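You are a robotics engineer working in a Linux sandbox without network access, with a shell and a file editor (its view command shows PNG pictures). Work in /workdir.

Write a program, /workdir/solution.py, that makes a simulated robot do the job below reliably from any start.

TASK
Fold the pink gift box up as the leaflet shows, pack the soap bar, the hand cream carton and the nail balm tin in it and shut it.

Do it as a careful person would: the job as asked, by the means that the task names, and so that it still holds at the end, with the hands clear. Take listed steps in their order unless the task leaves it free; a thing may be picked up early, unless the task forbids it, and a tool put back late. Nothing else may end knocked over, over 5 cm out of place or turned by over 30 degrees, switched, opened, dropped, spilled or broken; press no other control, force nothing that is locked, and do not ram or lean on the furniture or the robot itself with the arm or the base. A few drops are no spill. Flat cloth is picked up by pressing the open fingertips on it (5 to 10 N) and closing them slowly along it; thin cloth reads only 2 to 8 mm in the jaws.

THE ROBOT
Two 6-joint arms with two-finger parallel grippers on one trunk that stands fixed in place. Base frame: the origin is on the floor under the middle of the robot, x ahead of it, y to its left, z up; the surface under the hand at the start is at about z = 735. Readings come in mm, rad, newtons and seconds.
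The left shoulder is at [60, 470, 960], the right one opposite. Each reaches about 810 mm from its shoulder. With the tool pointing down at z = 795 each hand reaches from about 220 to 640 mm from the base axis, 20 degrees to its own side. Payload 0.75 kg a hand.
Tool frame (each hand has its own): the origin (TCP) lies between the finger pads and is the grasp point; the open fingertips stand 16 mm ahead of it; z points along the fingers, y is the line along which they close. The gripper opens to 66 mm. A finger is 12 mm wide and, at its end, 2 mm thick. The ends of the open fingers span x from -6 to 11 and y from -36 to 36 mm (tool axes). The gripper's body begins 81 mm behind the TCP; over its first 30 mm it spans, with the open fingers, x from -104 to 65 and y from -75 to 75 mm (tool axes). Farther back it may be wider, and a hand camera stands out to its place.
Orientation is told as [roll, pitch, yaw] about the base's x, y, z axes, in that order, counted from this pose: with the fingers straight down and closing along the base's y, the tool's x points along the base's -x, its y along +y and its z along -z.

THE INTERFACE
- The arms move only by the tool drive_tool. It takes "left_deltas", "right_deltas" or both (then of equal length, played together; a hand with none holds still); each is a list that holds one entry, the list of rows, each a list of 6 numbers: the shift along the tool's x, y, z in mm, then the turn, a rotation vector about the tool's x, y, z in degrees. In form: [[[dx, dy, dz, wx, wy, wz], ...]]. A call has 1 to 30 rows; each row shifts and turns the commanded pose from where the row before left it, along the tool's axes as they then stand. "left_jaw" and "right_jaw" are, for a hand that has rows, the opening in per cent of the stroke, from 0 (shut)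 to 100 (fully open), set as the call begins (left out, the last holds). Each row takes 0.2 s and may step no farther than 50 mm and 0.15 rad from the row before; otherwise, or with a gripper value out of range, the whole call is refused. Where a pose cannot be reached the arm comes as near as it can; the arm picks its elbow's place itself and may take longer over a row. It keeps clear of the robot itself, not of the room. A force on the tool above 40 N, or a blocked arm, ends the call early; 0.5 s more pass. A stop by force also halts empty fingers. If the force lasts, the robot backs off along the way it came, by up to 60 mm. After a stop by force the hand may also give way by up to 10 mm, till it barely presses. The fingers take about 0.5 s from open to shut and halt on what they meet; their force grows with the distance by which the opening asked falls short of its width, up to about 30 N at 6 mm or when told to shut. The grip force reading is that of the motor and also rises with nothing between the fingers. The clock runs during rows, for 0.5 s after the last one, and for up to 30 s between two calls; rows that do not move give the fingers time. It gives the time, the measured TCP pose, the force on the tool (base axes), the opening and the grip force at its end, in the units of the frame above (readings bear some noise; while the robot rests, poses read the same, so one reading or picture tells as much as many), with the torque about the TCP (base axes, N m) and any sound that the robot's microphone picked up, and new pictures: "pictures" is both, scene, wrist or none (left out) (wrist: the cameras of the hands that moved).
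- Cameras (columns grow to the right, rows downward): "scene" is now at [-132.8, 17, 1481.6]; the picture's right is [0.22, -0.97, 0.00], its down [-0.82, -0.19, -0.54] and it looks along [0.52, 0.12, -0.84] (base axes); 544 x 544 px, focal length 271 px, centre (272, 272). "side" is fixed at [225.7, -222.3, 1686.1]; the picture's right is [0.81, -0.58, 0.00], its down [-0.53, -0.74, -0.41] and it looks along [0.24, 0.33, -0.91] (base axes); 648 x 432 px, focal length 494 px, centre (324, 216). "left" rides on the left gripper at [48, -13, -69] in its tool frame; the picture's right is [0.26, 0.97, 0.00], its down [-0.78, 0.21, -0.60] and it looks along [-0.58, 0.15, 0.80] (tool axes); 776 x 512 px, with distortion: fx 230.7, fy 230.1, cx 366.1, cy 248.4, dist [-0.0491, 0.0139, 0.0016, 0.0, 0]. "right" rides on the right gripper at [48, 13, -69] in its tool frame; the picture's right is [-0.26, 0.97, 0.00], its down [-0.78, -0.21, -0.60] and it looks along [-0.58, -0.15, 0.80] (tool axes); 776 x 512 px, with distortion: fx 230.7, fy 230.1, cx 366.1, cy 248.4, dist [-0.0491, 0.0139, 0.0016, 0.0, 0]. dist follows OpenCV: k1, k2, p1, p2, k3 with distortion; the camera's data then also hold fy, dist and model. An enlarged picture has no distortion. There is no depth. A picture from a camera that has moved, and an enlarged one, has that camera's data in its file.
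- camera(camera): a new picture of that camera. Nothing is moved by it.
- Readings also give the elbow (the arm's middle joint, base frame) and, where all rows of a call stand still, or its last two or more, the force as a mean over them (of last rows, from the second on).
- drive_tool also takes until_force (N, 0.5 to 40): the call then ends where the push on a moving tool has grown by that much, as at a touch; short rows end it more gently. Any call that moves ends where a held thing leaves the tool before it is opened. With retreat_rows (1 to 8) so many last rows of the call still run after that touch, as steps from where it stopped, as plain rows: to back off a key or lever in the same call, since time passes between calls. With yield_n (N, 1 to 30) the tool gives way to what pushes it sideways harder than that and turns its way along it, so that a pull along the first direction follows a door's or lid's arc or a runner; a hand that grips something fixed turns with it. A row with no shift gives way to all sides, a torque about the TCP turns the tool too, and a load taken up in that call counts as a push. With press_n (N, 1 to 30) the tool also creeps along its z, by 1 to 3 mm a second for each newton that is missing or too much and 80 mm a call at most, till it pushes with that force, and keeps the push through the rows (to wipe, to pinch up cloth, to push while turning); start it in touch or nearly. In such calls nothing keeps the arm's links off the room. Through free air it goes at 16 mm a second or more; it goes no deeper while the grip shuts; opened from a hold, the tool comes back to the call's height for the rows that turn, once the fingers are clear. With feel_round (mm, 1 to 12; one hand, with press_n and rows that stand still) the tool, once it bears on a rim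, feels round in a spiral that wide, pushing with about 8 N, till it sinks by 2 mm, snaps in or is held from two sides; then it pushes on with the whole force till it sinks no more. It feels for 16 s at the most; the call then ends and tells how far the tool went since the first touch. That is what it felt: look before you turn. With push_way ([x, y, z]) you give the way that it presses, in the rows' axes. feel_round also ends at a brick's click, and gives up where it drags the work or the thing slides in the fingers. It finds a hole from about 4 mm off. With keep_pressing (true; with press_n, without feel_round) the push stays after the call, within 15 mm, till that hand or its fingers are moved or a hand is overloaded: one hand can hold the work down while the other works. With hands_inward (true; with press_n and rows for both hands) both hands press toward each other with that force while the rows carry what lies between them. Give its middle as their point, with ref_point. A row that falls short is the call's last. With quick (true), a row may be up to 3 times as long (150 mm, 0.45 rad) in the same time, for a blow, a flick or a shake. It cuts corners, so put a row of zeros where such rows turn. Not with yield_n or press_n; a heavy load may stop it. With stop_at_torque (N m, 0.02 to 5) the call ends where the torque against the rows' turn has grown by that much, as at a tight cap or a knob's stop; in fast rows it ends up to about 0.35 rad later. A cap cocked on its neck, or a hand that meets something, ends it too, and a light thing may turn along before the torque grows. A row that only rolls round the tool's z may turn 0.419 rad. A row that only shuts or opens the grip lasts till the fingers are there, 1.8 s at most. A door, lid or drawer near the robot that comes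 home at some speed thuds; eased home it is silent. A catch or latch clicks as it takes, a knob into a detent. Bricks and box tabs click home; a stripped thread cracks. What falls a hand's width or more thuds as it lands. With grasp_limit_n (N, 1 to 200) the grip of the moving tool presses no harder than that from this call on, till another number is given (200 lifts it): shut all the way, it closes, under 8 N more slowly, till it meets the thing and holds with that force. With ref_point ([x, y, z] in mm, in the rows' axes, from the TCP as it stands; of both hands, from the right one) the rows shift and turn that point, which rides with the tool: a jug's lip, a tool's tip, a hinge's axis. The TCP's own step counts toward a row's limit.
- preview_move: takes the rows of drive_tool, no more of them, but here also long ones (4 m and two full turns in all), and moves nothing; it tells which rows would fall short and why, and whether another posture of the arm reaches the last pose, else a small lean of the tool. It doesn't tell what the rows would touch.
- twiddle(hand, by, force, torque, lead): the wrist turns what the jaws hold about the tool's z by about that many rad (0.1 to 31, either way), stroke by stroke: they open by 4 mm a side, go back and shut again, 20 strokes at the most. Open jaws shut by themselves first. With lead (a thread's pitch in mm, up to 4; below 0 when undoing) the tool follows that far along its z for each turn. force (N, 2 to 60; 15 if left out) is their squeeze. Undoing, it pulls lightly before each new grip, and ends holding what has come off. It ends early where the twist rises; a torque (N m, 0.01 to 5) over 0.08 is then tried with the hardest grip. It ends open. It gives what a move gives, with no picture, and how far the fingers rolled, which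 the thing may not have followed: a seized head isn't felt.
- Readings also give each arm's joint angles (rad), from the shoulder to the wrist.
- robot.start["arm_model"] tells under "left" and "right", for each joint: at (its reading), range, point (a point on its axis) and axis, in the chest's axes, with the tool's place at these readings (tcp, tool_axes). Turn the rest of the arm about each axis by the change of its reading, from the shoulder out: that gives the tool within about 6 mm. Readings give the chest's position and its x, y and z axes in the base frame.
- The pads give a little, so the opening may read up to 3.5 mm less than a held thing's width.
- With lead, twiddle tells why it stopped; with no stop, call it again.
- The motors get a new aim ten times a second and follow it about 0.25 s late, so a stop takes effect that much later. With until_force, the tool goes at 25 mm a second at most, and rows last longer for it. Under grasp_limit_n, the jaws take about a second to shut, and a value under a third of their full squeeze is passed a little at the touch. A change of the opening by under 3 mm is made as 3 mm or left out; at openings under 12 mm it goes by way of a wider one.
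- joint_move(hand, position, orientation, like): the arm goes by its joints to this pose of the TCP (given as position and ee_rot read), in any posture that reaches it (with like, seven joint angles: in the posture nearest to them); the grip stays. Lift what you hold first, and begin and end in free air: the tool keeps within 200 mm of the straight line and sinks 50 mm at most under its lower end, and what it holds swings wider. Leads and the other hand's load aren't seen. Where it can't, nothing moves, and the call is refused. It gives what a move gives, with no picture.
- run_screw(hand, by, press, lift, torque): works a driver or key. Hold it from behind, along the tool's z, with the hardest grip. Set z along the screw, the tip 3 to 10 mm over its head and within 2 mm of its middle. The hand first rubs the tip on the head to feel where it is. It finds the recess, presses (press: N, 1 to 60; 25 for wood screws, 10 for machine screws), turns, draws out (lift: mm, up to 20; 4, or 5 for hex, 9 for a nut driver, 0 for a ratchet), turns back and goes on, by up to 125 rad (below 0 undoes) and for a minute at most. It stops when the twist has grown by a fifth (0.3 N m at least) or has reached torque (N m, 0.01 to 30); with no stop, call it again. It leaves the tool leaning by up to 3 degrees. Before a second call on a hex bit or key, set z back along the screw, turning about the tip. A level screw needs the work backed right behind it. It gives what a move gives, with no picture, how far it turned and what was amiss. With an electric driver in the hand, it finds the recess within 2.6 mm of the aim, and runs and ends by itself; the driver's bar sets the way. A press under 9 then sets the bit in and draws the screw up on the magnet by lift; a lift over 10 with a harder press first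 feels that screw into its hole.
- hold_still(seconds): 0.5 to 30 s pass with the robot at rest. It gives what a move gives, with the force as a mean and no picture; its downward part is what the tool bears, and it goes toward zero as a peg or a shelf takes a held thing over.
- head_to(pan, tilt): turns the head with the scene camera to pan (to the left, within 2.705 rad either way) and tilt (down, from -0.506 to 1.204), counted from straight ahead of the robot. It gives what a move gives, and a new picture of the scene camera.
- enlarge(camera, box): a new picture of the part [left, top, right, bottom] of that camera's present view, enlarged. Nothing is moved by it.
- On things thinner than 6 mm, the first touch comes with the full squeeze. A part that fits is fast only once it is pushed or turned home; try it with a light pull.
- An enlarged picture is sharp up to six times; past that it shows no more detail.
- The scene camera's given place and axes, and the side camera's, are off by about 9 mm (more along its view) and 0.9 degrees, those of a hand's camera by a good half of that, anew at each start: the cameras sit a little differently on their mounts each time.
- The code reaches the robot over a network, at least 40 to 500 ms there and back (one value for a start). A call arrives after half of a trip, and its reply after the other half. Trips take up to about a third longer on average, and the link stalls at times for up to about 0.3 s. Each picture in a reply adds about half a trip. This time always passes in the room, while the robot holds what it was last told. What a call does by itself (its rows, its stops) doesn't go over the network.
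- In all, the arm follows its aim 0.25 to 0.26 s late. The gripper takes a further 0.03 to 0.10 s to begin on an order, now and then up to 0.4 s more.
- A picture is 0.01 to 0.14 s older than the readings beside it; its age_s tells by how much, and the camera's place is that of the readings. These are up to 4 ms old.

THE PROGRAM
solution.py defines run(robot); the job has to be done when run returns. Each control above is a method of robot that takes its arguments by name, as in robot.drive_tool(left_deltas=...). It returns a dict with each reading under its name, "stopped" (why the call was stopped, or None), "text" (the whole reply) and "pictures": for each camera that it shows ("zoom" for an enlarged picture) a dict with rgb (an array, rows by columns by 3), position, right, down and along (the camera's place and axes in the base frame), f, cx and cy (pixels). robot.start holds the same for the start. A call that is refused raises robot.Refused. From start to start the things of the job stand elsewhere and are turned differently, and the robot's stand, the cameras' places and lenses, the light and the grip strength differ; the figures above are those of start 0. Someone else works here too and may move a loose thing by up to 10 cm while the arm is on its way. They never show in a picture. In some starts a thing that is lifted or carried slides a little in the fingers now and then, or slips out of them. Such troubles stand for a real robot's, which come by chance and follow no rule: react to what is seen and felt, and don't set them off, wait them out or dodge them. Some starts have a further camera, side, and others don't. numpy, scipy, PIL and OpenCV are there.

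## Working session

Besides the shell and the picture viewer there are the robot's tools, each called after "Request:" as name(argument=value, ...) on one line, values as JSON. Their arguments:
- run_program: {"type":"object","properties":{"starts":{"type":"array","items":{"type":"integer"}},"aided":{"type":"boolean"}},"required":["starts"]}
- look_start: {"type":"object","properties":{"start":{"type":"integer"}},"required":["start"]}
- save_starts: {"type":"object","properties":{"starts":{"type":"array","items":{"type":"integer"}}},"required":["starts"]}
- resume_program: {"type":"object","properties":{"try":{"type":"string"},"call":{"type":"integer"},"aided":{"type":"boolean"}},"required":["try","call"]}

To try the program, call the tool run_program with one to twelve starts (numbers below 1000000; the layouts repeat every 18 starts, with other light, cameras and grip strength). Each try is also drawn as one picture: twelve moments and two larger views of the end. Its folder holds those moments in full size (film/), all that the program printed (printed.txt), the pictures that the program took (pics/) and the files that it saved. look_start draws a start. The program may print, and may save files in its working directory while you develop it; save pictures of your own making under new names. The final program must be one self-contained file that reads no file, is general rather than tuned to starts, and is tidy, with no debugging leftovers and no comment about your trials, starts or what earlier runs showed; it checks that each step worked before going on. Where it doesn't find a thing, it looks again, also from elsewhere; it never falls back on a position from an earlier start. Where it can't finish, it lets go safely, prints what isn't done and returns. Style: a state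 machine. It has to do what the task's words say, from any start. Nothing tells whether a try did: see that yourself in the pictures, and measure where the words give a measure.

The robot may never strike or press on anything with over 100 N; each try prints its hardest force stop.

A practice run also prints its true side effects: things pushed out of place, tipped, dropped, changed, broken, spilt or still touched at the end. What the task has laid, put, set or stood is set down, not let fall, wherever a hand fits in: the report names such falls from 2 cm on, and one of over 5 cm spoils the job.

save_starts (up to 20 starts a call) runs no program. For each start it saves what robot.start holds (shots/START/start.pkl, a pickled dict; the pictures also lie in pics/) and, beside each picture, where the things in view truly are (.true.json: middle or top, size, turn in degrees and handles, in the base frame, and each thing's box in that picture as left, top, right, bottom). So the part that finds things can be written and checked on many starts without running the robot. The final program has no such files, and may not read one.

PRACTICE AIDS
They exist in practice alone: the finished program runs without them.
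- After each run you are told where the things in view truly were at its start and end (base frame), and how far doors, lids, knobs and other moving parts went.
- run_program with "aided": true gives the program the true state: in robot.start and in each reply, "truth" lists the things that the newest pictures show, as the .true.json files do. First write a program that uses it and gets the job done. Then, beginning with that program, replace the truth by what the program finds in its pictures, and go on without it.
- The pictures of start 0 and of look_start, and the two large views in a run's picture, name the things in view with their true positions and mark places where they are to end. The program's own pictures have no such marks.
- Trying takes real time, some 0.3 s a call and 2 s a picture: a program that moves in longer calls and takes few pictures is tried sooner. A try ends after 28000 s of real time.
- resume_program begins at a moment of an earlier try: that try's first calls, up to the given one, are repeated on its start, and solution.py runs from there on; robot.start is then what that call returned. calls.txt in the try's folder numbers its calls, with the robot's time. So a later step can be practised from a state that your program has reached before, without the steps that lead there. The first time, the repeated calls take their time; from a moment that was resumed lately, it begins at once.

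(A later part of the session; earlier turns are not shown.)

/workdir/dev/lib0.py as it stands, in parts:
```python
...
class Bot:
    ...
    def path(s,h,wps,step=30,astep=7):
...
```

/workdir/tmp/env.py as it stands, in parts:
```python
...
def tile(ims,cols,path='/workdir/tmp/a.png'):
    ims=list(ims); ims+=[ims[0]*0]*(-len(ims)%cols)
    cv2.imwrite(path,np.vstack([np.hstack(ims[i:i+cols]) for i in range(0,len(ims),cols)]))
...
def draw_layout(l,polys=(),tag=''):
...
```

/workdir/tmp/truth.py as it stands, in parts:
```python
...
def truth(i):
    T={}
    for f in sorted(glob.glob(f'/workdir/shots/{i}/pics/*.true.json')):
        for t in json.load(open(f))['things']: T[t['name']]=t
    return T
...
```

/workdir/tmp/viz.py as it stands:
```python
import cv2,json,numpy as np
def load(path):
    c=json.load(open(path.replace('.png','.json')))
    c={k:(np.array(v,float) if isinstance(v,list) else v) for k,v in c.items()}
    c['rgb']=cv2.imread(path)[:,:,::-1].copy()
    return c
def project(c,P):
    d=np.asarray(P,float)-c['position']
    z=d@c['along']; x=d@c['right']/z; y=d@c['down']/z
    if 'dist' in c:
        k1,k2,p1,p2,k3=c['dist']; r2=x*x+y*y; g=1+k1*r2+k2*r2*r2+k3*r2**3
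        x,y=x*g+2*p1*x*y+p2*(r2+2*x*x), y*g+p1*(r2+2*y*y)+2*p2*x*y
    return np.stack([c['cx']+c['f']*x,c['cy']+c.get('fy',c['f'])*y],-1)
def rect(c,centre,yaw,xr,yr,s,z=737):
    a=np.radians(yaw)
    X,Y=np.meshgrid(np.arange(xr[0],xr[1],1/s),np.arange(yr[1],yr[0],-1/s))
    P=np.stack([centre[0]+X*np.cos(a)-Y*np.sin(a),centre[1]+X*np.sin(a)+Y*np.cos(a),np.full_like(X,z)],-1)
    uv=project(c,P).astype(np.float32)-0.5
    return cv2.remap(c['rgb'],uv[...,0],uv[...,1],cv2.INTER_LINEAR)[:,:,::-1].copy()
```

```bash
cd /workdir; cat src/d_finger.py src/g_scene.py src/k_watch.py dev/devkit.py dev/e1.py dev/fake.py tmp/env.py
```

```text
# ---------------------------------------------------------------- fingers in the hand cameras

def finger_corners(finger, gap=FULL_GAP, length=34.0):
    """Corners of the last `length` mm of a finger (+1 or -1) in the tool frame, the tip's four first."""
    tip = [(x, y, 0) for y in (-0.42, 1.29) for x in (-1.37, 8.33)]
    flare = [(-0.35, 0.095), (0.24, 0.095), (-0.377, 0.43), (0.206, 0.43)]
    root = [(x + dx * length, y + dy * length, -length) for (x, y, _), (dx, dy) in zip(tip, flare)]
    return (np.array(tip + root) + (0, gap / 2, 16)) * (1, finger, 1)


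def steepest(profile, offsets):
    """Per row: the height and the interpolated place of the profile's peak."""
    best = profile.argmax(1)
    rows, k = np.arange(len(best)), np.clip(best, 1, profile.shape[1] - 2)
    before, peak, after = profile[rows, k - 1], profile[rows, k], profile[rows, k + 1]
    fine = np.clip(0.5 * (before - after) / np.minimum(before - 2 * peak + after, -1e-9), -1, 1)
    return np.where(best == k, peak, 0), offsets[k] + fine * (offsets[1] - offsets[0])


def find_mount(picture, sign):
    """The hand camera's pose in the tool frame, from the outline of the open fingers."""
    along = unit(vec(-0.5778, 0.153 * sign, 0.8017))
    right = unit(cross(cross(along, vec(0.256 * sign, 0.9667, 0)), along))
    nominal = Pose((47.5, -12.6 * sign, -69.4), np.c_[right, cross(along, right), along])
    view, x = View(picture, nominal), np.zeros(6)
    for radius in (36, 24, 12, 6, 3, 3):
        pose, points, normals = nominal.nudged(x), [], []
        for corners in (finger_corners(1), finger_corners(-1)):
            uv = view.project(corners, pose)
            hull = ConvexHull(uv).vertices
            for a, b in zip(hull, np.roll(hull, -1)):
                length = np.linalg.norm(uv[b] - uv[a])
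                if min(a, b) < 4 and length > 5:
                    for share in np.linspace(2 / length, 1 - 2 / length, int(min(12, length / 2.5))):
                        points.append(corners[a] + (corners[b] - corners[a]) * share)
                        normals.append((uv[b] - uv[a])[::-1] * (1, -1) / length)
        points, normals = np.array(points), np.array(normals)
        offsets = np.arange(-radius - 3, radius + 3.1, 0.5)
        uv = view.project(points, pose)
        light = view.sample(view.light, uv[:, None] + offsets[:, None] * normals[:, None])
        rise, shift = steepest((light[:, 8:-4] - light[:, 4:-8]) * (light[:, :-12] < 100), offsets[6:-6])
        seen = rise > 20
        edges = uv + shift[:, None] * normals

        def misfit(x):
            across = ((view.project(points, nominal.nudged(x)) - edges) * normals).sum(1)
            return np.r_[across[seen], x[:3] / 10, x[3:] / 0.015]
        fit = least_squares(misfit, x, loss="soft_l1" if radius > 6 else "cauchy", f_scale=max(0.5, radius / 8),
                            x_scale=[1, 1, 1, 0.005, 0.005, 0.005])
        x = fit.x
    return nominal.nudged(x), (np.abs(fit.fun[:-6]) < 0.7).sum() / len(points)


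# ---------------------------------------------------------------- things on the table

CELL = 4.0
GRID = np.stack(np.meshgrid(np.arange(-100, 1000, CELL), np.arange(-750, 800, CELL), indexing="ij"), -1)


def from_above(view, image, height=0.0):
    """An image laid out on the table's grid, and where the view shows the table unhidden by the robot."""
    points = np.dstack([GRID, np.full(GRID.shape[:2], TABLE + height)])
    uv = (view.project(points) - 0.5).astype(np.float32)
    light = cv2.remap(view.light, uv, None, cv2.INTER_LINEAR)
    share = min(1, (DECK - TABLE) / (view.pose.p[2] - TABLE))
    seen = view.shows(points) & (GRID[..., 0] + share * (view.pose.p[0] - GRID[..., 0]) > DECK_FRONT)
    seen &= cv2.erode(light, np.ones((3, 3))) > 0.33 * np.percentile(view.light, 75)
    return cv2.remap(image, uv, None, cv2.INTER_LINEAR), seen


def match_shape(votes, polygon, yaws, border):
    """The pose at which a polygon holds most of the votes and its border fewest, with a score up to 1."""
    size = 2 * int((np.linalg.norm(polygon, axis=1).max() + border) / CELL) + 3
    best = (None, -np.inf)
    for yaw in yaws:
        inside = np.zeros((size, size), np.uint8)
        corners = (polygon @ turn(UP, yaw)[:2, :2].T / CELL + size // 2)[:, ::-1]
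        cv2.fillPoly(inside, [np.round(corners * 16).astype(np.int32)], 1, shift=4)
        shape = 2.0 * inside - cv2.dilate(inside, np.ones((2 * int(border / CELL) + 1,) * 2))
        score = cv2.filter2D(np.float32(votes), -1, np.float32(shape / np.abs(shape).sum()), borderType=cv2.BORDER_CONSTANT)
        if score.max() > best[1]:
            best = (box_pose(*GRID[np.unravel_index(score.argmax(), score.shape)], yaw), score.max())
    return best


def find_blank(view):
    """The flat blank's rough pose, and how well its shape stands out in pink."""
    pink, seen = from_above(view, view.pink)
    if seen.sum() < 3000:
        return None, 0.0
    low, high = np.percentile(pink[seen], 25), np.sort(pink[seen])[-int(30000 / CELL ** 2)]
    votes = np.clip(2 * (pink - low) / max(0.02, high - low) - 1, -1, 1) * seen
    return match_shape(votes, OUTLINE, range(-180, 180, 2), 24)


class Thing:
    """A block with rounded upright edges, known by a tint: past given levels, or else past the table's."""

    def __init__(self, name, size, radius, tint, levels):
        self.name, self.size, self.tint, self.levels = name, vec(*size), tint, levels
        bearings = np.array([quarter + step for quarter in range(0, 360, 90) for step in (1, 23, 45, 67, 89)])
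        rays = np.c_[cosd(bearings), sind(bearings)]
        self.outline = np.sign(rays) * (self.size[:2] / 2 - radius) + radius * rays
        self.corners = np.array([(*corner, z) for z in (0, size[2]) for corner in self.outline])
        self.round = 2 * radius == size[0]
        self.pose = None

    def solid(self):
        return Solid(self.pose(self.corners))

    def shade(self, view, distance):
        """The picture as +1 where it has this thing's tint, lettering filled in, and -1 elsewhere."""
        tint = view.tint(self.tint)
        low, high = self.levels or np.median(tint) + vec(0.015, 0.075)
        letters = np.ones((2 * int(3 * view.focal[0] / distance) + 1,) * 2)
        return cv2.morphologyEx(np.clip(2 * (tint - low) / (high - low) - 1, -1, 1), cv2.MORPH_CLOSE, letters)

    def search(self, view, foot, allowed=True):
        """The likeliest pose with the foot that high over the table, and its score."""
        votes, seen = from_above(view, self.shade(view, view.pose.p[2] - TABLE), foot + self.size[2] / 2)
        yaws = [0] if self.round else range(0, 180, 6)
        pose, score = match_shape(np.where(allowed, votes * seen, -1), self.outline, yaws, 12)
        return pose.shifted(UP * foot), score

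    def fit(self, view, pose):
        """Moves the pose until the outline lies on the picture's edges; also gives the share of it that does."""
        distance = np.linalg.norm(pose.p - view.pose.p)
        shade, scale = self.shade(view, distance), view.focal[0] / distance
        for reach in (10, 6, 3, 3):
            corners = pose(self.corners)
            uv = view.project(corners)
            hull = ConvexHull(uv).vertices
            hull = np.r_[hull, hull[0]]
            sides = np.diff(uv[hull], axis=0)
            way = np.r_[0, np.cumsum(np.linalg.norm(sides, axis=1))]
            marks = (np.arange(80) + 0.5) / 80 * way[-1]
            points = pose.inv()(np.stack([np.interp(marks, way, axis) for axis in corners[hull].T], 1))
            normals = unit(sides)[np.searchsorted(way, marks) - 1, ::-1] * (1, -1) * scale
            offsets = np.arange(-reach - 1.5, reach + 1.6, 0.5)
            uv = view.project(pose(points))
            lines = uv[:, None] + offsets[:, None] * normals[:, None]
            falling = -5 * gaussian_filter1d(view.sample(shade, lines), 2, order=1)
            lit = view.sample(view.light, lines) > 70
            drop, shift = steepest(falling[:, 3:-3] * lit[:, 6:], offsets[3:-3])
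            seen = (drop > 0.5) & view.shows(pose(points))

            def misfit(x):
                moved = view.project(pose.nudged(vec(x[0], x[1], 0, 0, 0, x[2] / 30))(points)) - uv
                return np.r_[((moved * normals).sum(1) / scale ** 2 - shift)[seen], x / 20]
            fit = least_squares(misfit, np.zeros(3), loss="soft_l1", f_scale=0.7)
            pose = pose.nudged(vec(fit.x[0], fit.x[1], 0, 0, 0, fit.x[2] / 30))
        return pose, (np.abs(fit.fun[:-3]) < 2).sum() / len(points)


def make_tray():
    return Thing("tray", (180, 200, 9), 10, (0.15, 0.85, -1), None)


def make_gifts():
    return [Thing("hand cream carton", (90, 28, 20), 0.5, (0.15, -1, 0.85), (0.02, 0.2)),
            Thing("soap bar", (62, 40, 20), 3, (-0.9, 1, -0.1), (0.0, 0.12)),
            Thing("nail balm tin", (40, 40, 18), 20, (0.6, 0.4, -1), (0.28, 0.45))]


# The leaflet's drawings on its leaning sheet: across from the middle, up from the lower edge, width and height.
DRAWINGS = np.array([(-99, 51, 97, 75), (101, 47, 51, 71), (-146, 142, 86, 52), (-52, 139, 60, 62), (46, 137, 59, 73),
                     (150, 141, 87, 68), (-148, 220, 87, 44), (-48, 229, 82, 38), (49, 229, 80, 37), (154, 228, 86, 40)])
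SHEET = np.array([(1, 0, 0), (0, sind(27), cosd(27))])
EASEL = np.array([(x, y, z) for x in (-210, 210) for y, z in ((0, 0), (135, 265), (193, 0))], float)


def find_easel(view):
    """The pose of the leaflet's lower edge, from the pattern of its pink drawings, and a score up to 1."""
    rays = np.c_[cosd(np.arange(0, 360, 60)), sind(np.arange(0, 360, 60))]
    inner, outer = ((DRAWINGS[:, None, :2] + rays * (DRAWINGS[:, None, 2:] * share + margin)).reshape(-1, 2) @ SHEET
                    for share, margin in ((0.28, 0), (0.5, 9)))
    lit = view.light > 0.4 * np.percentile(view.light, 75)
    votes = np.clip((view.pink - np.median(view.pink[lit])) / 0.04, 0, 1) * lit
    best = (vec(700, 200, -60), -np.inf)
    for spread, counts in (((300, 620, 90), (41, 83, 31)), ((20, 20, 6), (11, 11, 9))):
        xs, ys, yaws = (np.linspace(at - wide, at + wide, count) for at, wide, count in zip(best[0], spread, counts))
        places = np.array([(x, y, TABLE) for x in xs for y in ys])
        for yaw in yaws:
            points = places[:, None] + np.vstack([inner, outer]) @ turn(UP, yaw).T
            samples = view.sample(votes, view.project(points)) * view.shows(points)
            scores = samples[:, :len(inner)].mean(1) - samples[:, len(inner):].mean(1)
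            if scores.max() > best[1]:
                best = (vec(*places[scores.argmax(), :2], yaw), scores.max())
    return box_pose(*best[0]), best[1]


def find_brink(view):
    """For each cell of the grid, how far it is from where the brown floor shows beyond the table's edge."""
    brown, seen = from_above(view, view.tint((0.5, 0.5, -1)))
    floor = cv2.morphologyEx(np.uint8((brown > 0.33) & seen), cv2.MORPH_OPEN, np.ones((15, 15)))
    floor = np.uint8(cv2.dilate(floor, np.ones((15, 15))) & (brown > 0.33) & seen)
    return cv2.distanceTransform(1 - floor, cv2.DIST_L2, 3) * CELL


def on_grid(values, points):
    cells = np.round((points[..., :2] - GRID[0, 0]) / CELL).astype(int)
    return values[tuple(np.moveaxis(np.clip(cells, 0, np.array(values.shape) - 1), -1, 0))]


# ---------------------------------------------------------------- looking

# Where a hand looks at the flat blank from: place in the box frame, lean away from the shoulder, lean aside, roll.
VIEWPOINTS = [((0, 90, 190), 15, 0, 0), ((-30, 60, 110), 20, 0, -60), ((10, 90, 120), 10, 25, 60),
              ((-50, 60, 110), 10, -25, 0), ((0, 130, 100), -5, 0, 0), ((50, 40, 120), 32, 12, 25)]


class Watcher(Planner):
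    """Takes pictures and brings the arms and all cameras into one frame."""

    def __init__(self, robot):
        super().__init__(robot)
        self.head = View(robot.start["pictures"]["scene"])
        self.head_error = Pose()
        for arm in self.arms.values():
            arm.lens = View(robot.start["pictures"][arm.side])

    def turn_head(self, pan, tilt):
        self.head = View(self.note(self.robot.head_to(pan=pan, tilt=tilt))["pictures"]["scene"])

    def zoom(self, point, reach):
        """An enlarged picture of the scene camera that shows `reach` mm round a point."""
        pose = self.head_error @ self.head.pose
        return View(self.enlarged("scene", self.head.window(point, reach, pose)), pose)

    def enlarged(self, camera, box):
        return self.robot.enlarge(camera=camera, box=[int(edge) for edge in box])["pictures"]["zoom"]

    def glance(self, arm):
        """The upper half of a hand camera's view, joined from two crops: the dark fingers would overexpose the whole."""
        focal, centre, size = 300.0, vec(520, 345), (1080, 380)
        colours = weights = 1e-6
        for box in ((0, 0, 420, 277), (356, 0, 776, 277)):
            picture = self.enlarged(arm.side, box)
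            scale = focal / picture["f"]
            warp = np.c_[scale * np.eye(2), centre - 0.5 - scale * (vec(picture["cx"], picture["cy"]) - 0.5)]
            weight = np.float32(np.bartlett(picture["rgb"].shape[1])[:, None] * np.ones(picture["rgb"].shape))
            colours = colours + cv2.warpAffine(weight * picture["rgb"], warp, size)
            weights = weights + cv2.warpAffine(weight, warp, size)
        return View({**picture, "rgb": np.uint8(colours / weights), "f": focal, "cx": centre[0], "cy": centre[1]},
                    arm.camera_pose())

    def peer(self, arm, point, reach):
        """An enlarged picture of a hand camera that shows `reach` mm round a point."""
        pose = arm.camera_pose()
        return View(self.enlarged(arm.side, arm.lens.window(point, reach, pose)), pose)

    def sight_blank(self, view):
        """A camera's pose in the frame of the flat blank with its weight, or None."""
        fits = [(box, *fit_flat(view, box, (30, 20, 12, 6, 3, 3))) for box in (self.carton.pose, find_blank(view)[0]) if box]
        box, pose, weight, count = max(fits, key=lambda fit: fit[3])
        self.say([fit[3] for fit in fits])
        return (box.inv() @ pose, weight) if count > 60 else None

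    def visit(self, arm, spot, away, aside, roll):
        """Takes a hand to a viewpoint, or as near to it as it reaches well."""
        point = self.carton.pose(vec(arm.sign, 1, 1) * spot)
        bearing = bearing_of(point - arm.pivots[1])
        plans = []
        for back in range(-60, 300, 30):
            R = turn(UP, bearing) @ turn((1, 0, 0), aside) @ turn((0, 1, 0), -away - back / 10) \
                @ turn(UP, arm.sign * roll) @ TOOL_DOWN
            plans.append(Plan(arm, [tool_pose(point - back * pointing(bearing), R)], FULL_GAP, (back / 80) ** 2))
        found = self.best(plans, [Stage(self.carton)], self.bulk(self.other(arm)))
        return bool(found) and self.travel(arm, found[0].path[0], FULL_GAP)

    def fit_arms(self, sightings, guess):
        """Fits both arms' errors and the blank's place to the cameras' poses over the blank."""
        arms = list(self.arms.values())

        def unpack(x):
            box = guess.nudged(vec(20 * x[0], 20 * x[1], 0, 0, 0, 0.025 * x[2]))
            return box, dict(zip(arms, x[3:].reshape(2, -1) * ERROR_SPREAD))

        def misfit(x):
            box, errors = unpack(x)
            return np.concatenate([weight @ arm.camera_pose(q, errors[arm]).twist_to(box @ pose)
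                                   for arm, q, pose, weight in sightings] + [x])
        start = np.concatenate([guess.twist_to(self.carton.pose)[[0, 1, 5]] / (20, 20, 0.025)]
                               + [arm.errors / ERROR_SPREAD for arm in arms])
        fit = least_squares(misfit, start, loss="soft_l1", f_scale=2.0, max_nfev=10)
        box, errors = unpack(fit.x)
        self.carton = Carton(box)
        for arm in arms:
            arm.errors = errors[arm]
        return np.sqrt((fit.fun[:6 * len(sightings)].reshape(-1, 6) ** 2).mean(1))

    def calibrate(self):
        """Measures the arms and the scene camera against the flat blank; tells whether all of it agrees."""
        guess, sightings = self.carton.pose, []
        for arm in self.arms.values():
            for viewpoint in VIEWPOINTS:
                sighting = self.visit(arm, *viewpoint) and self.sight_blank(view := self.glance(arm))
                if sighting:
                    sightings.append((arm, arm.q, *sighting))
                    misses = self.fit_arms(sightings, guess)
                    self.say("cal", arm.side, view.pose.twist_to(self.carton.pose @ sighting[0])[:3], misses)
            self.park(arm)
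            if sum(sighting[0] is arm for sighting in sightings) < 4:
                return False
        self.head_error = Pose()
        view = self.zoom(self.carton.pose((0, 70, 0)), 250)
        sighting = self.sight_blank(view)
        if sighting:
            self.head_error = self.carton.pose @ sighting[0] @ view.pose.inv()
        return bool(sighting) and misses.max() < 4


import pickle
np.set_printoptions(suppress=True,linewidth=200,precision=1)
OUT=open('out.txt','w')
def say(*a): print(*a,file=OUT); OUT.flush()
Motion.say=lambda s,*a:say(*a)
NAMES={'pink gift box '+k:v for k,v in {'left side':'left','right side':'right','front wall':'front','wall top':'rim','inner wall':'inner','back wall':'back','lid':'lid','lid flap':'flap','left lid wing':'left wing','right lid wing':'right wing','left front ear':'left front ear','right front ear':'right front ear','left back ear':'left back ear','right back ear':'right back ear'}.items()}
def xyy(p): return np.r_[p.p[:2],bearing_of(p.R[:,0])]
def brief(ang): return ' '.join(f"{''.join(w[0] for w in k.split()) if ' ' in k else k[:3]}={ang[k]:.0f}" for k in PANELS if abs(ang.get(k,0))>1.5)
class Count:
    def __init__(s,r,n=0): s._r=r; s.n=n; s.start=r.start; s.Refused=r.Refused; s.last=r.start
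    def __getattr__(s,k):
        f=getattr(s._r,k)
        def g(**kw):
            s.n+=1; r=s.last=f(**kw)
            if r.get('heard'): say('SOUND',s.n,r['heard'])
            if r.get('stopped') or 'out of reach' in r.get('text',''): say('HALT',s.n,r['stopped'],[l for l in r['text'].split('\n') if 'reach' in l])
            return r
        return g
def _plain(o,memo,skip=('robot','reply','rgb','smooth','light','pink')):
    if isinstance(o,dict): return {'__d':[(_plain(k,memo,skip),_plain(v,memo,skip)) for k,v in o.items()]}
    if isinstance(o,(list,tuple)): return type(o)(_plain(v,memo,skip) for v in o)
    if type(o).__name__ in globals() and hasattr(o,'__dict__') and not isinstance(o,np.ndarray):
        if id(o) in memo: return {'__r':id(o)}
        memo[id(o)]=1
        return {'__c':type(o).__name__,'id':id(o),'v':_plain({k:v for k,v in o.__dict__.items() if k not in skip},memo,skip)}
    return o
def _build(o,memo):
    if isinstance(o,dict):
        if '__d' in o: return {_build(k,memo):_build(v,memo) for k,v in o['__d']}
        if '__r' in o: return memo[o['__r']]
        x=memo[o['id']]=object.__new__(globals()[o['__c']]); x.__dict__.update(_build(o['v'],memo)); return x
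    if isinstance(o,(list,tuple)): return type(o)(_build(v,memo) for v in o)
    return o
def dump(m,name):
    open(f'ck_{name}_{m.robot.n}.pkl','wb').write(pickle.dumps(_plain({k:v for k,v in m.__dict__.items() if k not in('robot','reply')},{})))
def resume(cls,robot):
    import base64
    m=cls.__new__(cls); m.__dict__.update(_build(pickle.loads(base64.b64decode(CK)),{})); m.robot=Count(robot,CKN); m.reply=robot.start; return m
def keep(name,view,extra=None):
    d={k:getattr(view,k) for k in('focal','centre','dist')}; d.update(p=view.pose.p,R=view.pose.R,png=cv2.imencode('.png',view.rgb)[1],extra=extra)
    open(name+'.pkl','wb').write(pickle.dumps(d))
def run(robot):
    m=Watcher(Count(robot))
    for arm in m.arms.values():
        arm.mount,q=find_mount(robot.start['pictures'][arm.side],arm.sign); say('mount',q)
    for arm in m.arms.values(): m.park(arm)
    m.turn_head(0.05,0.92)
    v=m.zoom(vec(560,120,TABLE),640)
    box,q=find_blank(v); m.carton=Carton(box); say(xyy(box),q)
    e,q=find_easel(v); m.fixtures.append(Solid(e(EASEL))); say('easel',xyy(e),q)
    say(m.calibrate(),xyy(m.carton.pose),m.head_error(m.head.pose.p)-m.head.pose.p,np.degrees(rotvec(m.head_error.R)))
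    keep('wide',m.zoom(vec(560,120,TABLE),640),m.robot.last.get('truth'))
    TR=m.robot.last.get('truth')
    T={t['name']:t for t in robot.start['truth']+TR}
    keep('tray',m.zoom(np.mean([T[n]['centre'] for n in('soap bar','hand cream carton','nail balm tin') if n in T],0),190),m.robot.last.get('truth'))
    dump(m,'cal')
# dry run of solution.py against a kinematic stand-in
import sys,pickle,numpy as np,os
sys.path.insert(0,'/workdir/tmp'); from truth import start
os.makedirs('/tmp/fake',exist_ok=True); src=open('/workdir/solution.py').read(); os.chdir('/tmp/fake')
G={'__name__':'sol'}; exec(compile(src,'/workdir/solution.py','exec'),G)
class Fake:
    class Refused(Exception): pass
    def __init__(s,i): s.start=start(i)
    def __getattr__(s,k): return lambda **kw:{**s.start,'pictures':{**s.start['pictures'],'zoom':s.start['pictures']['scene']}}
def play(self,paths,pushes=None,jaws=None,rest=1,free=False,**o):
    for a,p in paths.items():
        if len(p): a.q=np.array(p[-1]); a.q_goal=a.q.copy()
    for a,g in (jaws or {}).items(): a.gap=g
    return True
G['Motion'].play=play
G['Watcher'].sight_blank=lambda s,v:(s.carton.pose.inv()@v.pose,np.eye(6))
try: G['run'](Fake(int(sys.argv[1])))
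finally: print(open('out.txt').read())
import sys,glob; sys.path.insert(0,'/workdir/tmp')
from truth import *
from viz import load,rect
for f in sorted(glob.glob('/workdir/src/[a-z]_*.py')): exec(compile(open(f).read(),f,'exec'))
np.set_printoptions(suppress=True,linewidth=200,precision=1)
POSES=np.load('/workdir/tmp/poses.npy')
def tpose(i): p=POSES[i%18]; return box_pose(p[0],p[1],np.degrees(p[2]))
def xyy(p): return np.r_[p.p[:2],np.degrees(np.arctan2(p.R[1,0],p.R[0,0]))]
def tile(ims,cols,path='/workdir/tmp/a.png'):
    ims=list(ims); ims+=[ims[0]*0]*(-len(ims)%cols)
    cv2.imwrite(path,np.vstack([np.hstack(ims[i:i+cols]) for i in range(0,len(ims),cols)]))
def kept(f):
    d=pickle.load(open(f,'rb')); R=d['R']
    v=View(dict(rgb=cv2.imdecode(d['png'],1),f=d['focal'][0],fy=d['focal'][1],cx=d['centre'][0],cy=d['centre'][1],dist=d['dist'],right=R[:,0],down=R[:,1],along=R[:,2],position=d['p'])); return v,d['extra']
def draw_layout(l,polys=(),tag=''):
    b=l['brink']; im=np.where(b[...,None]>0,255,(120,170,220)).astype(np.uint8)[::-1,::-1]; im=cv2.resize(im,None,fx=1.2,fy=1.2,interpolation=0).copy()
    def px(P): P=np.asarray(P); return np.c_[(800-P[:,1])*0.3,(1000-P[:,0])*0.3].astype(np.int32)
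    def poly(P,c): cv2.polylines(im,[px(P)],True,c,1)
    poly([(190,-700),(190,700)],(0,0,0)); poly(box_pose(*l['box'])(np.c_[OUTLINE,0*OUTLINE[:,0]]),(0,0,255))
    poly(box_pose(*l['easel'])([(-210,0,0),(210,0,0),(210,193,0),(-210,193,0)]),(90,90,90))
    for g in make_gifts()+[make_tray()]: poly(box_pose(*l['things'][g.name])(g.corners[:20]),(0,140,0))
    for P,c in polys: poly(P,c)
    for y in (-200,0,200,400): cv2.circle(im,tuple(px([(190,y)])[0]),2+2*(y==0),(0,0,0),-1)
    im=im[60:275,45:375].copy(); cv2.putText(im,str(tag),(300,15),0,0.5,(255,0,0),1); im[0]=im[:,0]=0; return im
```

```bash
cd /workdir; cat old/devkit.py | cut -c1-260 | sed -n 1,60p; cat tmp/truth.py | cut -c1-220; cat > tmp/t1.py <<'E'
from env import *
L=pickle.load(open('/workdir/tmp/layouts.pkl','rb'))
tile([draw_layout(l,(),i) for i,l in enumerate(L if isinstance(L,list) else [L[k] for k in sorted(L)])],4)
E
cd tmp && python3 t1.py
```

```text
import pickle
np.set_printoptions(suppress=True,linewidth=200,precision=1)
NAMES={'pink gift box left side':'left','pink gift box right side':'right','pink gift box front wall':'front','pink gift box wall top':'rim','pink gift box inner wall':'inner','pink gift box back wall':'back','pink gift box lid':'lid','pink gift box lid flap':
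def true_box(reply):
    T={t['name']:t for t in reply.get('truth',[])}
    ang={NAMES[n]:t['now'] for n,t in T.items() if n in NAMES}
    b=T.get('pink gift box')
    return b,ang
def tool_R(box,yaw,lean_to=0,lean=0):
    "yaw 0: tool x toward box -y; fingers point toward box azimuth lean_to by lean"
    R=turn(vec(sind(lean_to),-cosd(lean_to),0),lean)@turn(UP,yaw+90)@TOOL_DOWN
    return box.R@R
def lens(p):
    v=View(p); v.rgb=v.smooth=v.light=v.pink=None; return v
class Count:
    def __init__(s,r,n=0): s._r=r; s.n=n; s.start=r.start; s.Refused=r.Refused
    def __getattr__(s,k):
        f=getattr(s._r,k)
        def g(**kw): s.n+=1; return f(**kw)
        return g
def _plain(o,memo):
    if isinstance(o,dict): return {'__d':[(_plain(k,memo),_plain(v,memo)) for k,v in o.items()]}
    if isinstance(o,(list,tuple)): return type(o)(_plain(v,memo) for v in o)
    if type(o).__name__ in globals() and hasattr(o,'__dict__') and not isinstance(o,np.ndarray):
        if id(o) in memo: return {'__r':id(o)}
        memo[id(o)]=1
        return {'__c':type(o).__name__,'id':id(o),'v':_plain({k:v for k,v in o.__dict__.items() if k not in('robot','reply','out','rgb','smooth','light','pink')},memo)}
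    return o
def _build(o,memo):
    if isinstance(o,dict):
        if '__d' in o: return {_build(k,memo):_build(v,memo) for k,v in o['__d']}
        if '__r' in o: return memo[o['__r']]
        x=memo[o['id']]=object.__new__(globals()[o['__c']]); x.__dict__.update(_build(o['v'],memo)); return x
    if isinstance(o,(list,tuple)): return type(o)(_build(v,memo) for v in o)
    return o
def resume(robot):
    import base64
    m=object.__new__(Dev); m.__dict__.update(_build(pickle.loads(base64.b64decode(CK)),{})); m.robot=Count(robot,CKN); m.reply=robot.start; m.out=open('out.txt','w'); m.fixtures=[PLATFORM]; m.carton=getattr(m,'carton',None) or Carton(m.box); return m
class Dev(Planner):
    def __init__(s,robot):
        super().__init__(Count(robot)); s.cams={k:lens(robot.start['pictures'][k]) for k in('scene','side')}; s.L=s.arms['left']; s.R=s.arms['right']; s.out=open('out.txt','w')
    def say(s,*a): print(*a,file=s.out); s.out.flush()
    def park_q(s,arm): return s.posture(arm,Pose((330,arm.sign*400,980),TOOL_DOWN))
    def calib(s):
        for arm in s.arms.values():
            arm.mount,q=find_mount(s.robot.start['pictures'][arm.side],arm.sign)
        b,_=true_box(s.robot.start); P=np.array(POSES); k=np.argmin(np.abs(P[:,:2]-b['centre'][:2]).sum(1))
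        s.box=box=box_pose(P[k,0],P[k,1],np.degrees(P[k,2])); s.carton=Carton(box)
        s.swing({a:s.park_q(a) for a in s.arms.values()})
        for arm in s.arms.values():
            d=np.degrees(np.arctan2(*(box.p-arm.pivots[1])[1::-1]))-np.degrees(P[k,2])
            for (x,y,z),yaw,lt,ln in (((0,110,190),0,d,15 if arm.sign>0 else 35),((-arm.sign*30,70,110),-50*arm.sign,d,20),((arm.sign*10,90,120),50*arm.sign,d+60,25),((-arm.sign*50,60,110),0,d-60,25),((0,130,100),0,d,10),((60,40,130),20,d+30,30)):
                q=s.posture(arm,tool_pose(box((x,y,z)),tool_R(box,yaw,lt,ln)))
                if q is None or q[4]<0.25: s.say('skip',arm.side,x,y,z,q); continue
                s.swing({arm:q})
                v=View(s.robot.camera(camera=arm.side)['pictures'][arm.side],arm.camera_pose())
                pose,W,n=fit_flat(v,box,(30,20,12,6,3,3))
                arm.sightings.append((arm.q,pose,W)); e=arm.calibrate()
import json,glob,pickle,numpy as np
def truth(i):
    T={}
    for f in sorted(glob.glob(f'/workdir/shots/{i}/pics/*.true.json')):
        for t in json.load(open(f))['things']: T[t['name']]=t
    return T
def start(i): return pickle.load(open(f'/workdir/shots/{i}/start.pkl','rb'))
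```

View /workdir/tmp/a.png

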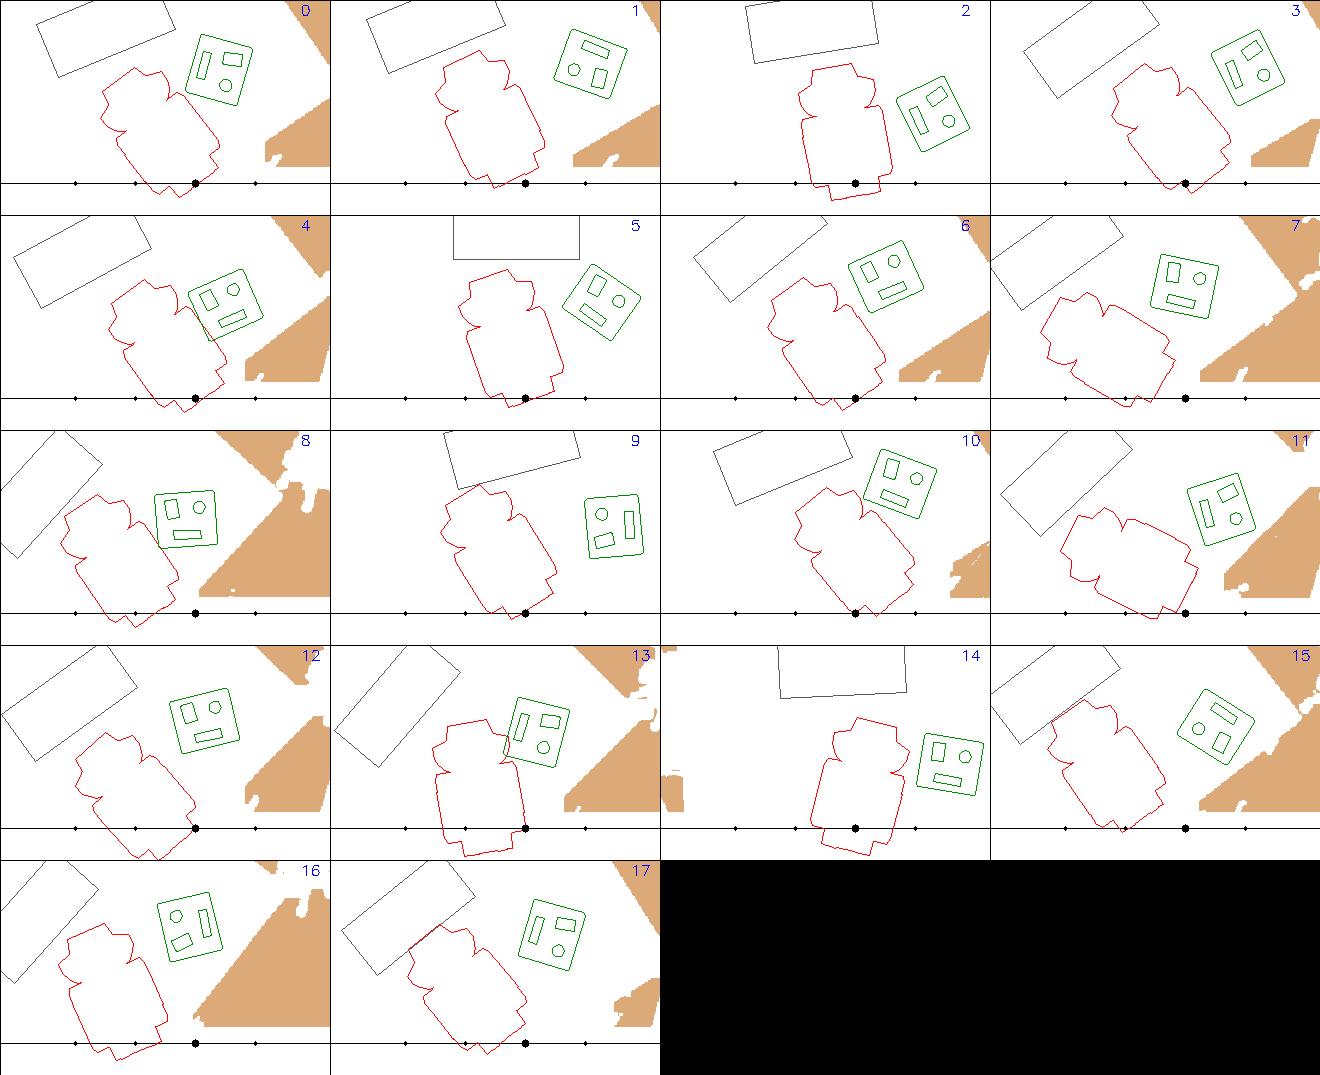

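```bash
cd /workdir; sed -n 61,120p old/devkit.py | cut -c1-330; python3 - <<'E'
import sys; sys.path.insert(0,'tmp')
from truth import *
T=truth(0)
for k in list(T)[:30]:
    if k in('pink gift box','pink gift box lid','soap bar','nail balm tin','hand cream carton') or 'gift' not in k: print(T[k])
E
grep -rh "SOUND\|heard" runs/*/out.txt runs/*/printed.txt 2>/dev/null | cut -c1-200 | head; grep -rh -i "click" runs/*/out.txt runs/*/calls.txt runs/*/printed.txt 2>/dev/null| cut -c1-300 | head -5
```

```text
                s.say(arm.side,n,v.pose.twist_to(pose)[:3],e,(arm.q-q)*1000)
            s.swing({arm:s.park_q(arm)})
            s.say((arm.errors/ERROR_SPREAD),arm.droop)
    def dump(s,name):
        d={k:v for k,v in s.__dict__.items() if k not in('robot','reply','out')}
        open(f'ck_{name}_{s.robot.n}.pkl','wb').write(pickle.dumps(_plain(d,{})))
    def shot(s,tag='',cam='side',w=200,at=(0,30,20)):
        c=s.cams[cam]; u=c.project(s.box(at)); k=c.focal[0]/np.linalg.norm(s.box(at)-c.pose.p); h=w*k*c.size[1]/c.size[0]; w=w*k
        u=np.clip(u,[w+1,h+1],np.array(c.size)-[w+1,h+1])
        r=s.robot.enlarge(camera=cam,box=[int(u[0]-w),int(u[1]-h),int(u[0]+w),int(u[1]+h)])
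        b,ang=true_box(r)
        s.say(tag,'|',b and (b['centre'],b['yaw'],b['tilt']),{k:v for k,v in ang.items() if abs(v)>0.5})
        return r
    def tip(s,arm,at=TIP): return s.box.inv()(arm.true_pose()(at))
POSES=[[322.6542, 89.7177, -0.9133], [359.2501, 98.5343, -1.1374], [311.5915, 27.4133, -1.3888], [337.2598, 19.2706, -0.8961], [326.2471, 66.864, -0.9494], [343.6553, 33.2092, -1.2382], [333.7727, 70.3689, -0.9584], [329.5497, 217.1344, -0.5335], [326.5962, 226.9468, -0.966], [354.2162, 64.5819, -1.0117], [359.8326, -26.5564, -0
def brief(ang): return ' '.join(f"{''.join(w[0] for w in k.split()) if ' ' in k else k[:3]}={ang[k]:.0f}" for k in PANELS if abs(ang.get(k,0))>1.5)
def wshot(m,arm,tag=''):
    r=m.robot.camera(camera=arm.side); b,ang=true_box(r)
    m.say(tag,'|',b and (b['centre'],b['yaw'],b['tilt']),brief(ang))
    return ang

def truth_carton(reply,old):
    T={t['name']:t for t in reply.get('truth',[])}
    b,ang=true_box(reply)
    c=Carton(old.pose,{**old.angles,**ang}); obs=[]
    if b: c.angles['floor']=c.angles['back'] if b['tilt']>10 and abs(b['tilt']-c.angles['back'])<3 else 0
    for n,t in T.items():
        if n in NAMES:
            k=NAMES[n]; o=np.array(PANELS[k][3]); mid=(o.min(0)+o.max(0))/2
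            if k in('front','back','lid','left','right') or 'ear' in k:
                obs.append((c.pose.inv()(c.frame(k)(vec(*mid,0))),vec(*t['centre'])))
    if len(obs)<2: return c
    A,B=np.array(obs).swapaxes(0,1)
    y0=np.degrees(np.arctan2(old.pose.R[1,0],old.pose.R[0,0]))
    f=least_squares(lambda x:(box_pose(*x)(A)-B)[:,:2].ravel(),[old.pose.p[0],old.pose.p[1],y0])
    c.pose=box_pose(*f.x); return c
def look(m,tag='',cam='scene',w=230,at=(0,30,40)):
    m.box=m.carton.pose
    c=m.cams[cam]; u=c.project(m.box(at)); k=c.focal[0]/np.linalg.norm(m.box(at)-c.pose.p); h=w*k*c.size[1]/c.size[0]; w=w*k
    u=np.clip(u,[w+1,h+1],np.array(c.size)-[w+1,h+1])
    r=m.robot.enlarge(camera=cam,box=[int(u[0]-w),int(u[1]-h),int(u[0]+w),int(u[1]+h)])
    new=truth_carton(r,m.carton); d=m.carton.pose.inv()@new.pose; b,_=true_box(r)
    m.say(tag,'| moved',d.p[:2],np.degrees(rotvec(d.R))[2].round(1),'tilt',b and b['tilt'],brief(new.angles))
    m.carton=new; m.box=new.pose
    return r
def why(m,plans,stages,n=3):
    ranked=m.rank(plans); m.say('why: ranked',len(ranked),'of',len(plans))
    rows=[]
    for p in ranked[:60]:
        T=[]
        for pose,gap,bulk,st in zip(p.poses,p.gaps,p.bulk,stages):
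            pts=pose(hand_points(gap)); fa=bulk[-7:]
            T.append([pts[-len(BODY_POINTS):,2].min()-TABLE-6,min(f.distance(pts) for f in m.fixtures)-6,min(f.distance(fa) for f in m.fixtures)-FOREARM+5,hand_distance(pose,gap,st.shunned)*2-2,hand_distance(pose,gap,st.everything,False)-4,cdist(fa,st.everything[::6]).min()-FOREARM])
        rows.append((np.min(T),p,np.array(T)))
    for r,p,T in sorted(rows,key=lambda x:-x[0])[:n]:
        report(m,p,'  '); m.say('    table,fix,forefix,finger,body,fore',T.min(0),T.argmin(0))
def flog(m,arm,t,keys=('front','rim','inner')):
    r=m.robot.camera(camera=arm.side); b,ang=true_box(r)
    m.say(t,m.tip(arm),m.carton.pose.R.T@arm.force,arm.gap,m.reply[arm.side+'_gripper_force'],'|',b and b['tilt'],[ang.get(k) for k in keys]); return ang
{'name': 'pink gift box', 'centre': [322.0, 90.0, 736.0], 'size': [172.0, 119.0, 2.0], 'yaw': -52.0, 'tilt': 0, 'foot_top_z': [735.0, 737.0], 'box': [222, 230, 324, 309]}
{'name': 'soap bar', 'centre': [606.0, -127.0, 749.0], 'size': [62.0, 40.0, 20.0], 'yaw': 80.0, 'tilt': 0, 'foot_top_z': [739.0, 759.0], 'box': [438, 255, 461, 276]}
{'name': 'hand cream carton', 'centre': [586.0, -30.0, 749.0], 'size': [90.0, 28.0, 20.0], 'yaw': 162.0, 'tilt': 0, 'foot_top_z': [739.0, 759.0], 'box': [392, 227, 440, 255]}
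{'name': 'nail balm tin', 'centre': [519.0, -103.0, 748.0], 'size': [40.0, 40.0, 18.0], 'yaw': 74.0, 'tilt': 0, 'foot_top_z': [739.0, 757.0], 'box': [404, 277, 418, 285]}
{'name': 'pink gift box lid', 'centre': [455.0, 192.0, 736.0], 'moves': 'turns', 'axis': [0.61, -0.79, 0.0], 'pivot': [411.0, 158.0, 736.0], 'now': -0.0, 'shut_open': [90.0, 0.0], 'box': [255, 170, 346, 230]}
SOUND 248 {'heard': 'click, click'} ['heard: click, click']
SOUND 247 {'heard': 'click, click'} ['heard: click, click']
SOUND 248 {'heard': 'click, click'} ['heard: click, click']
SOUND 247 {'heard': 'click, click'} ['heard: click, click']
```

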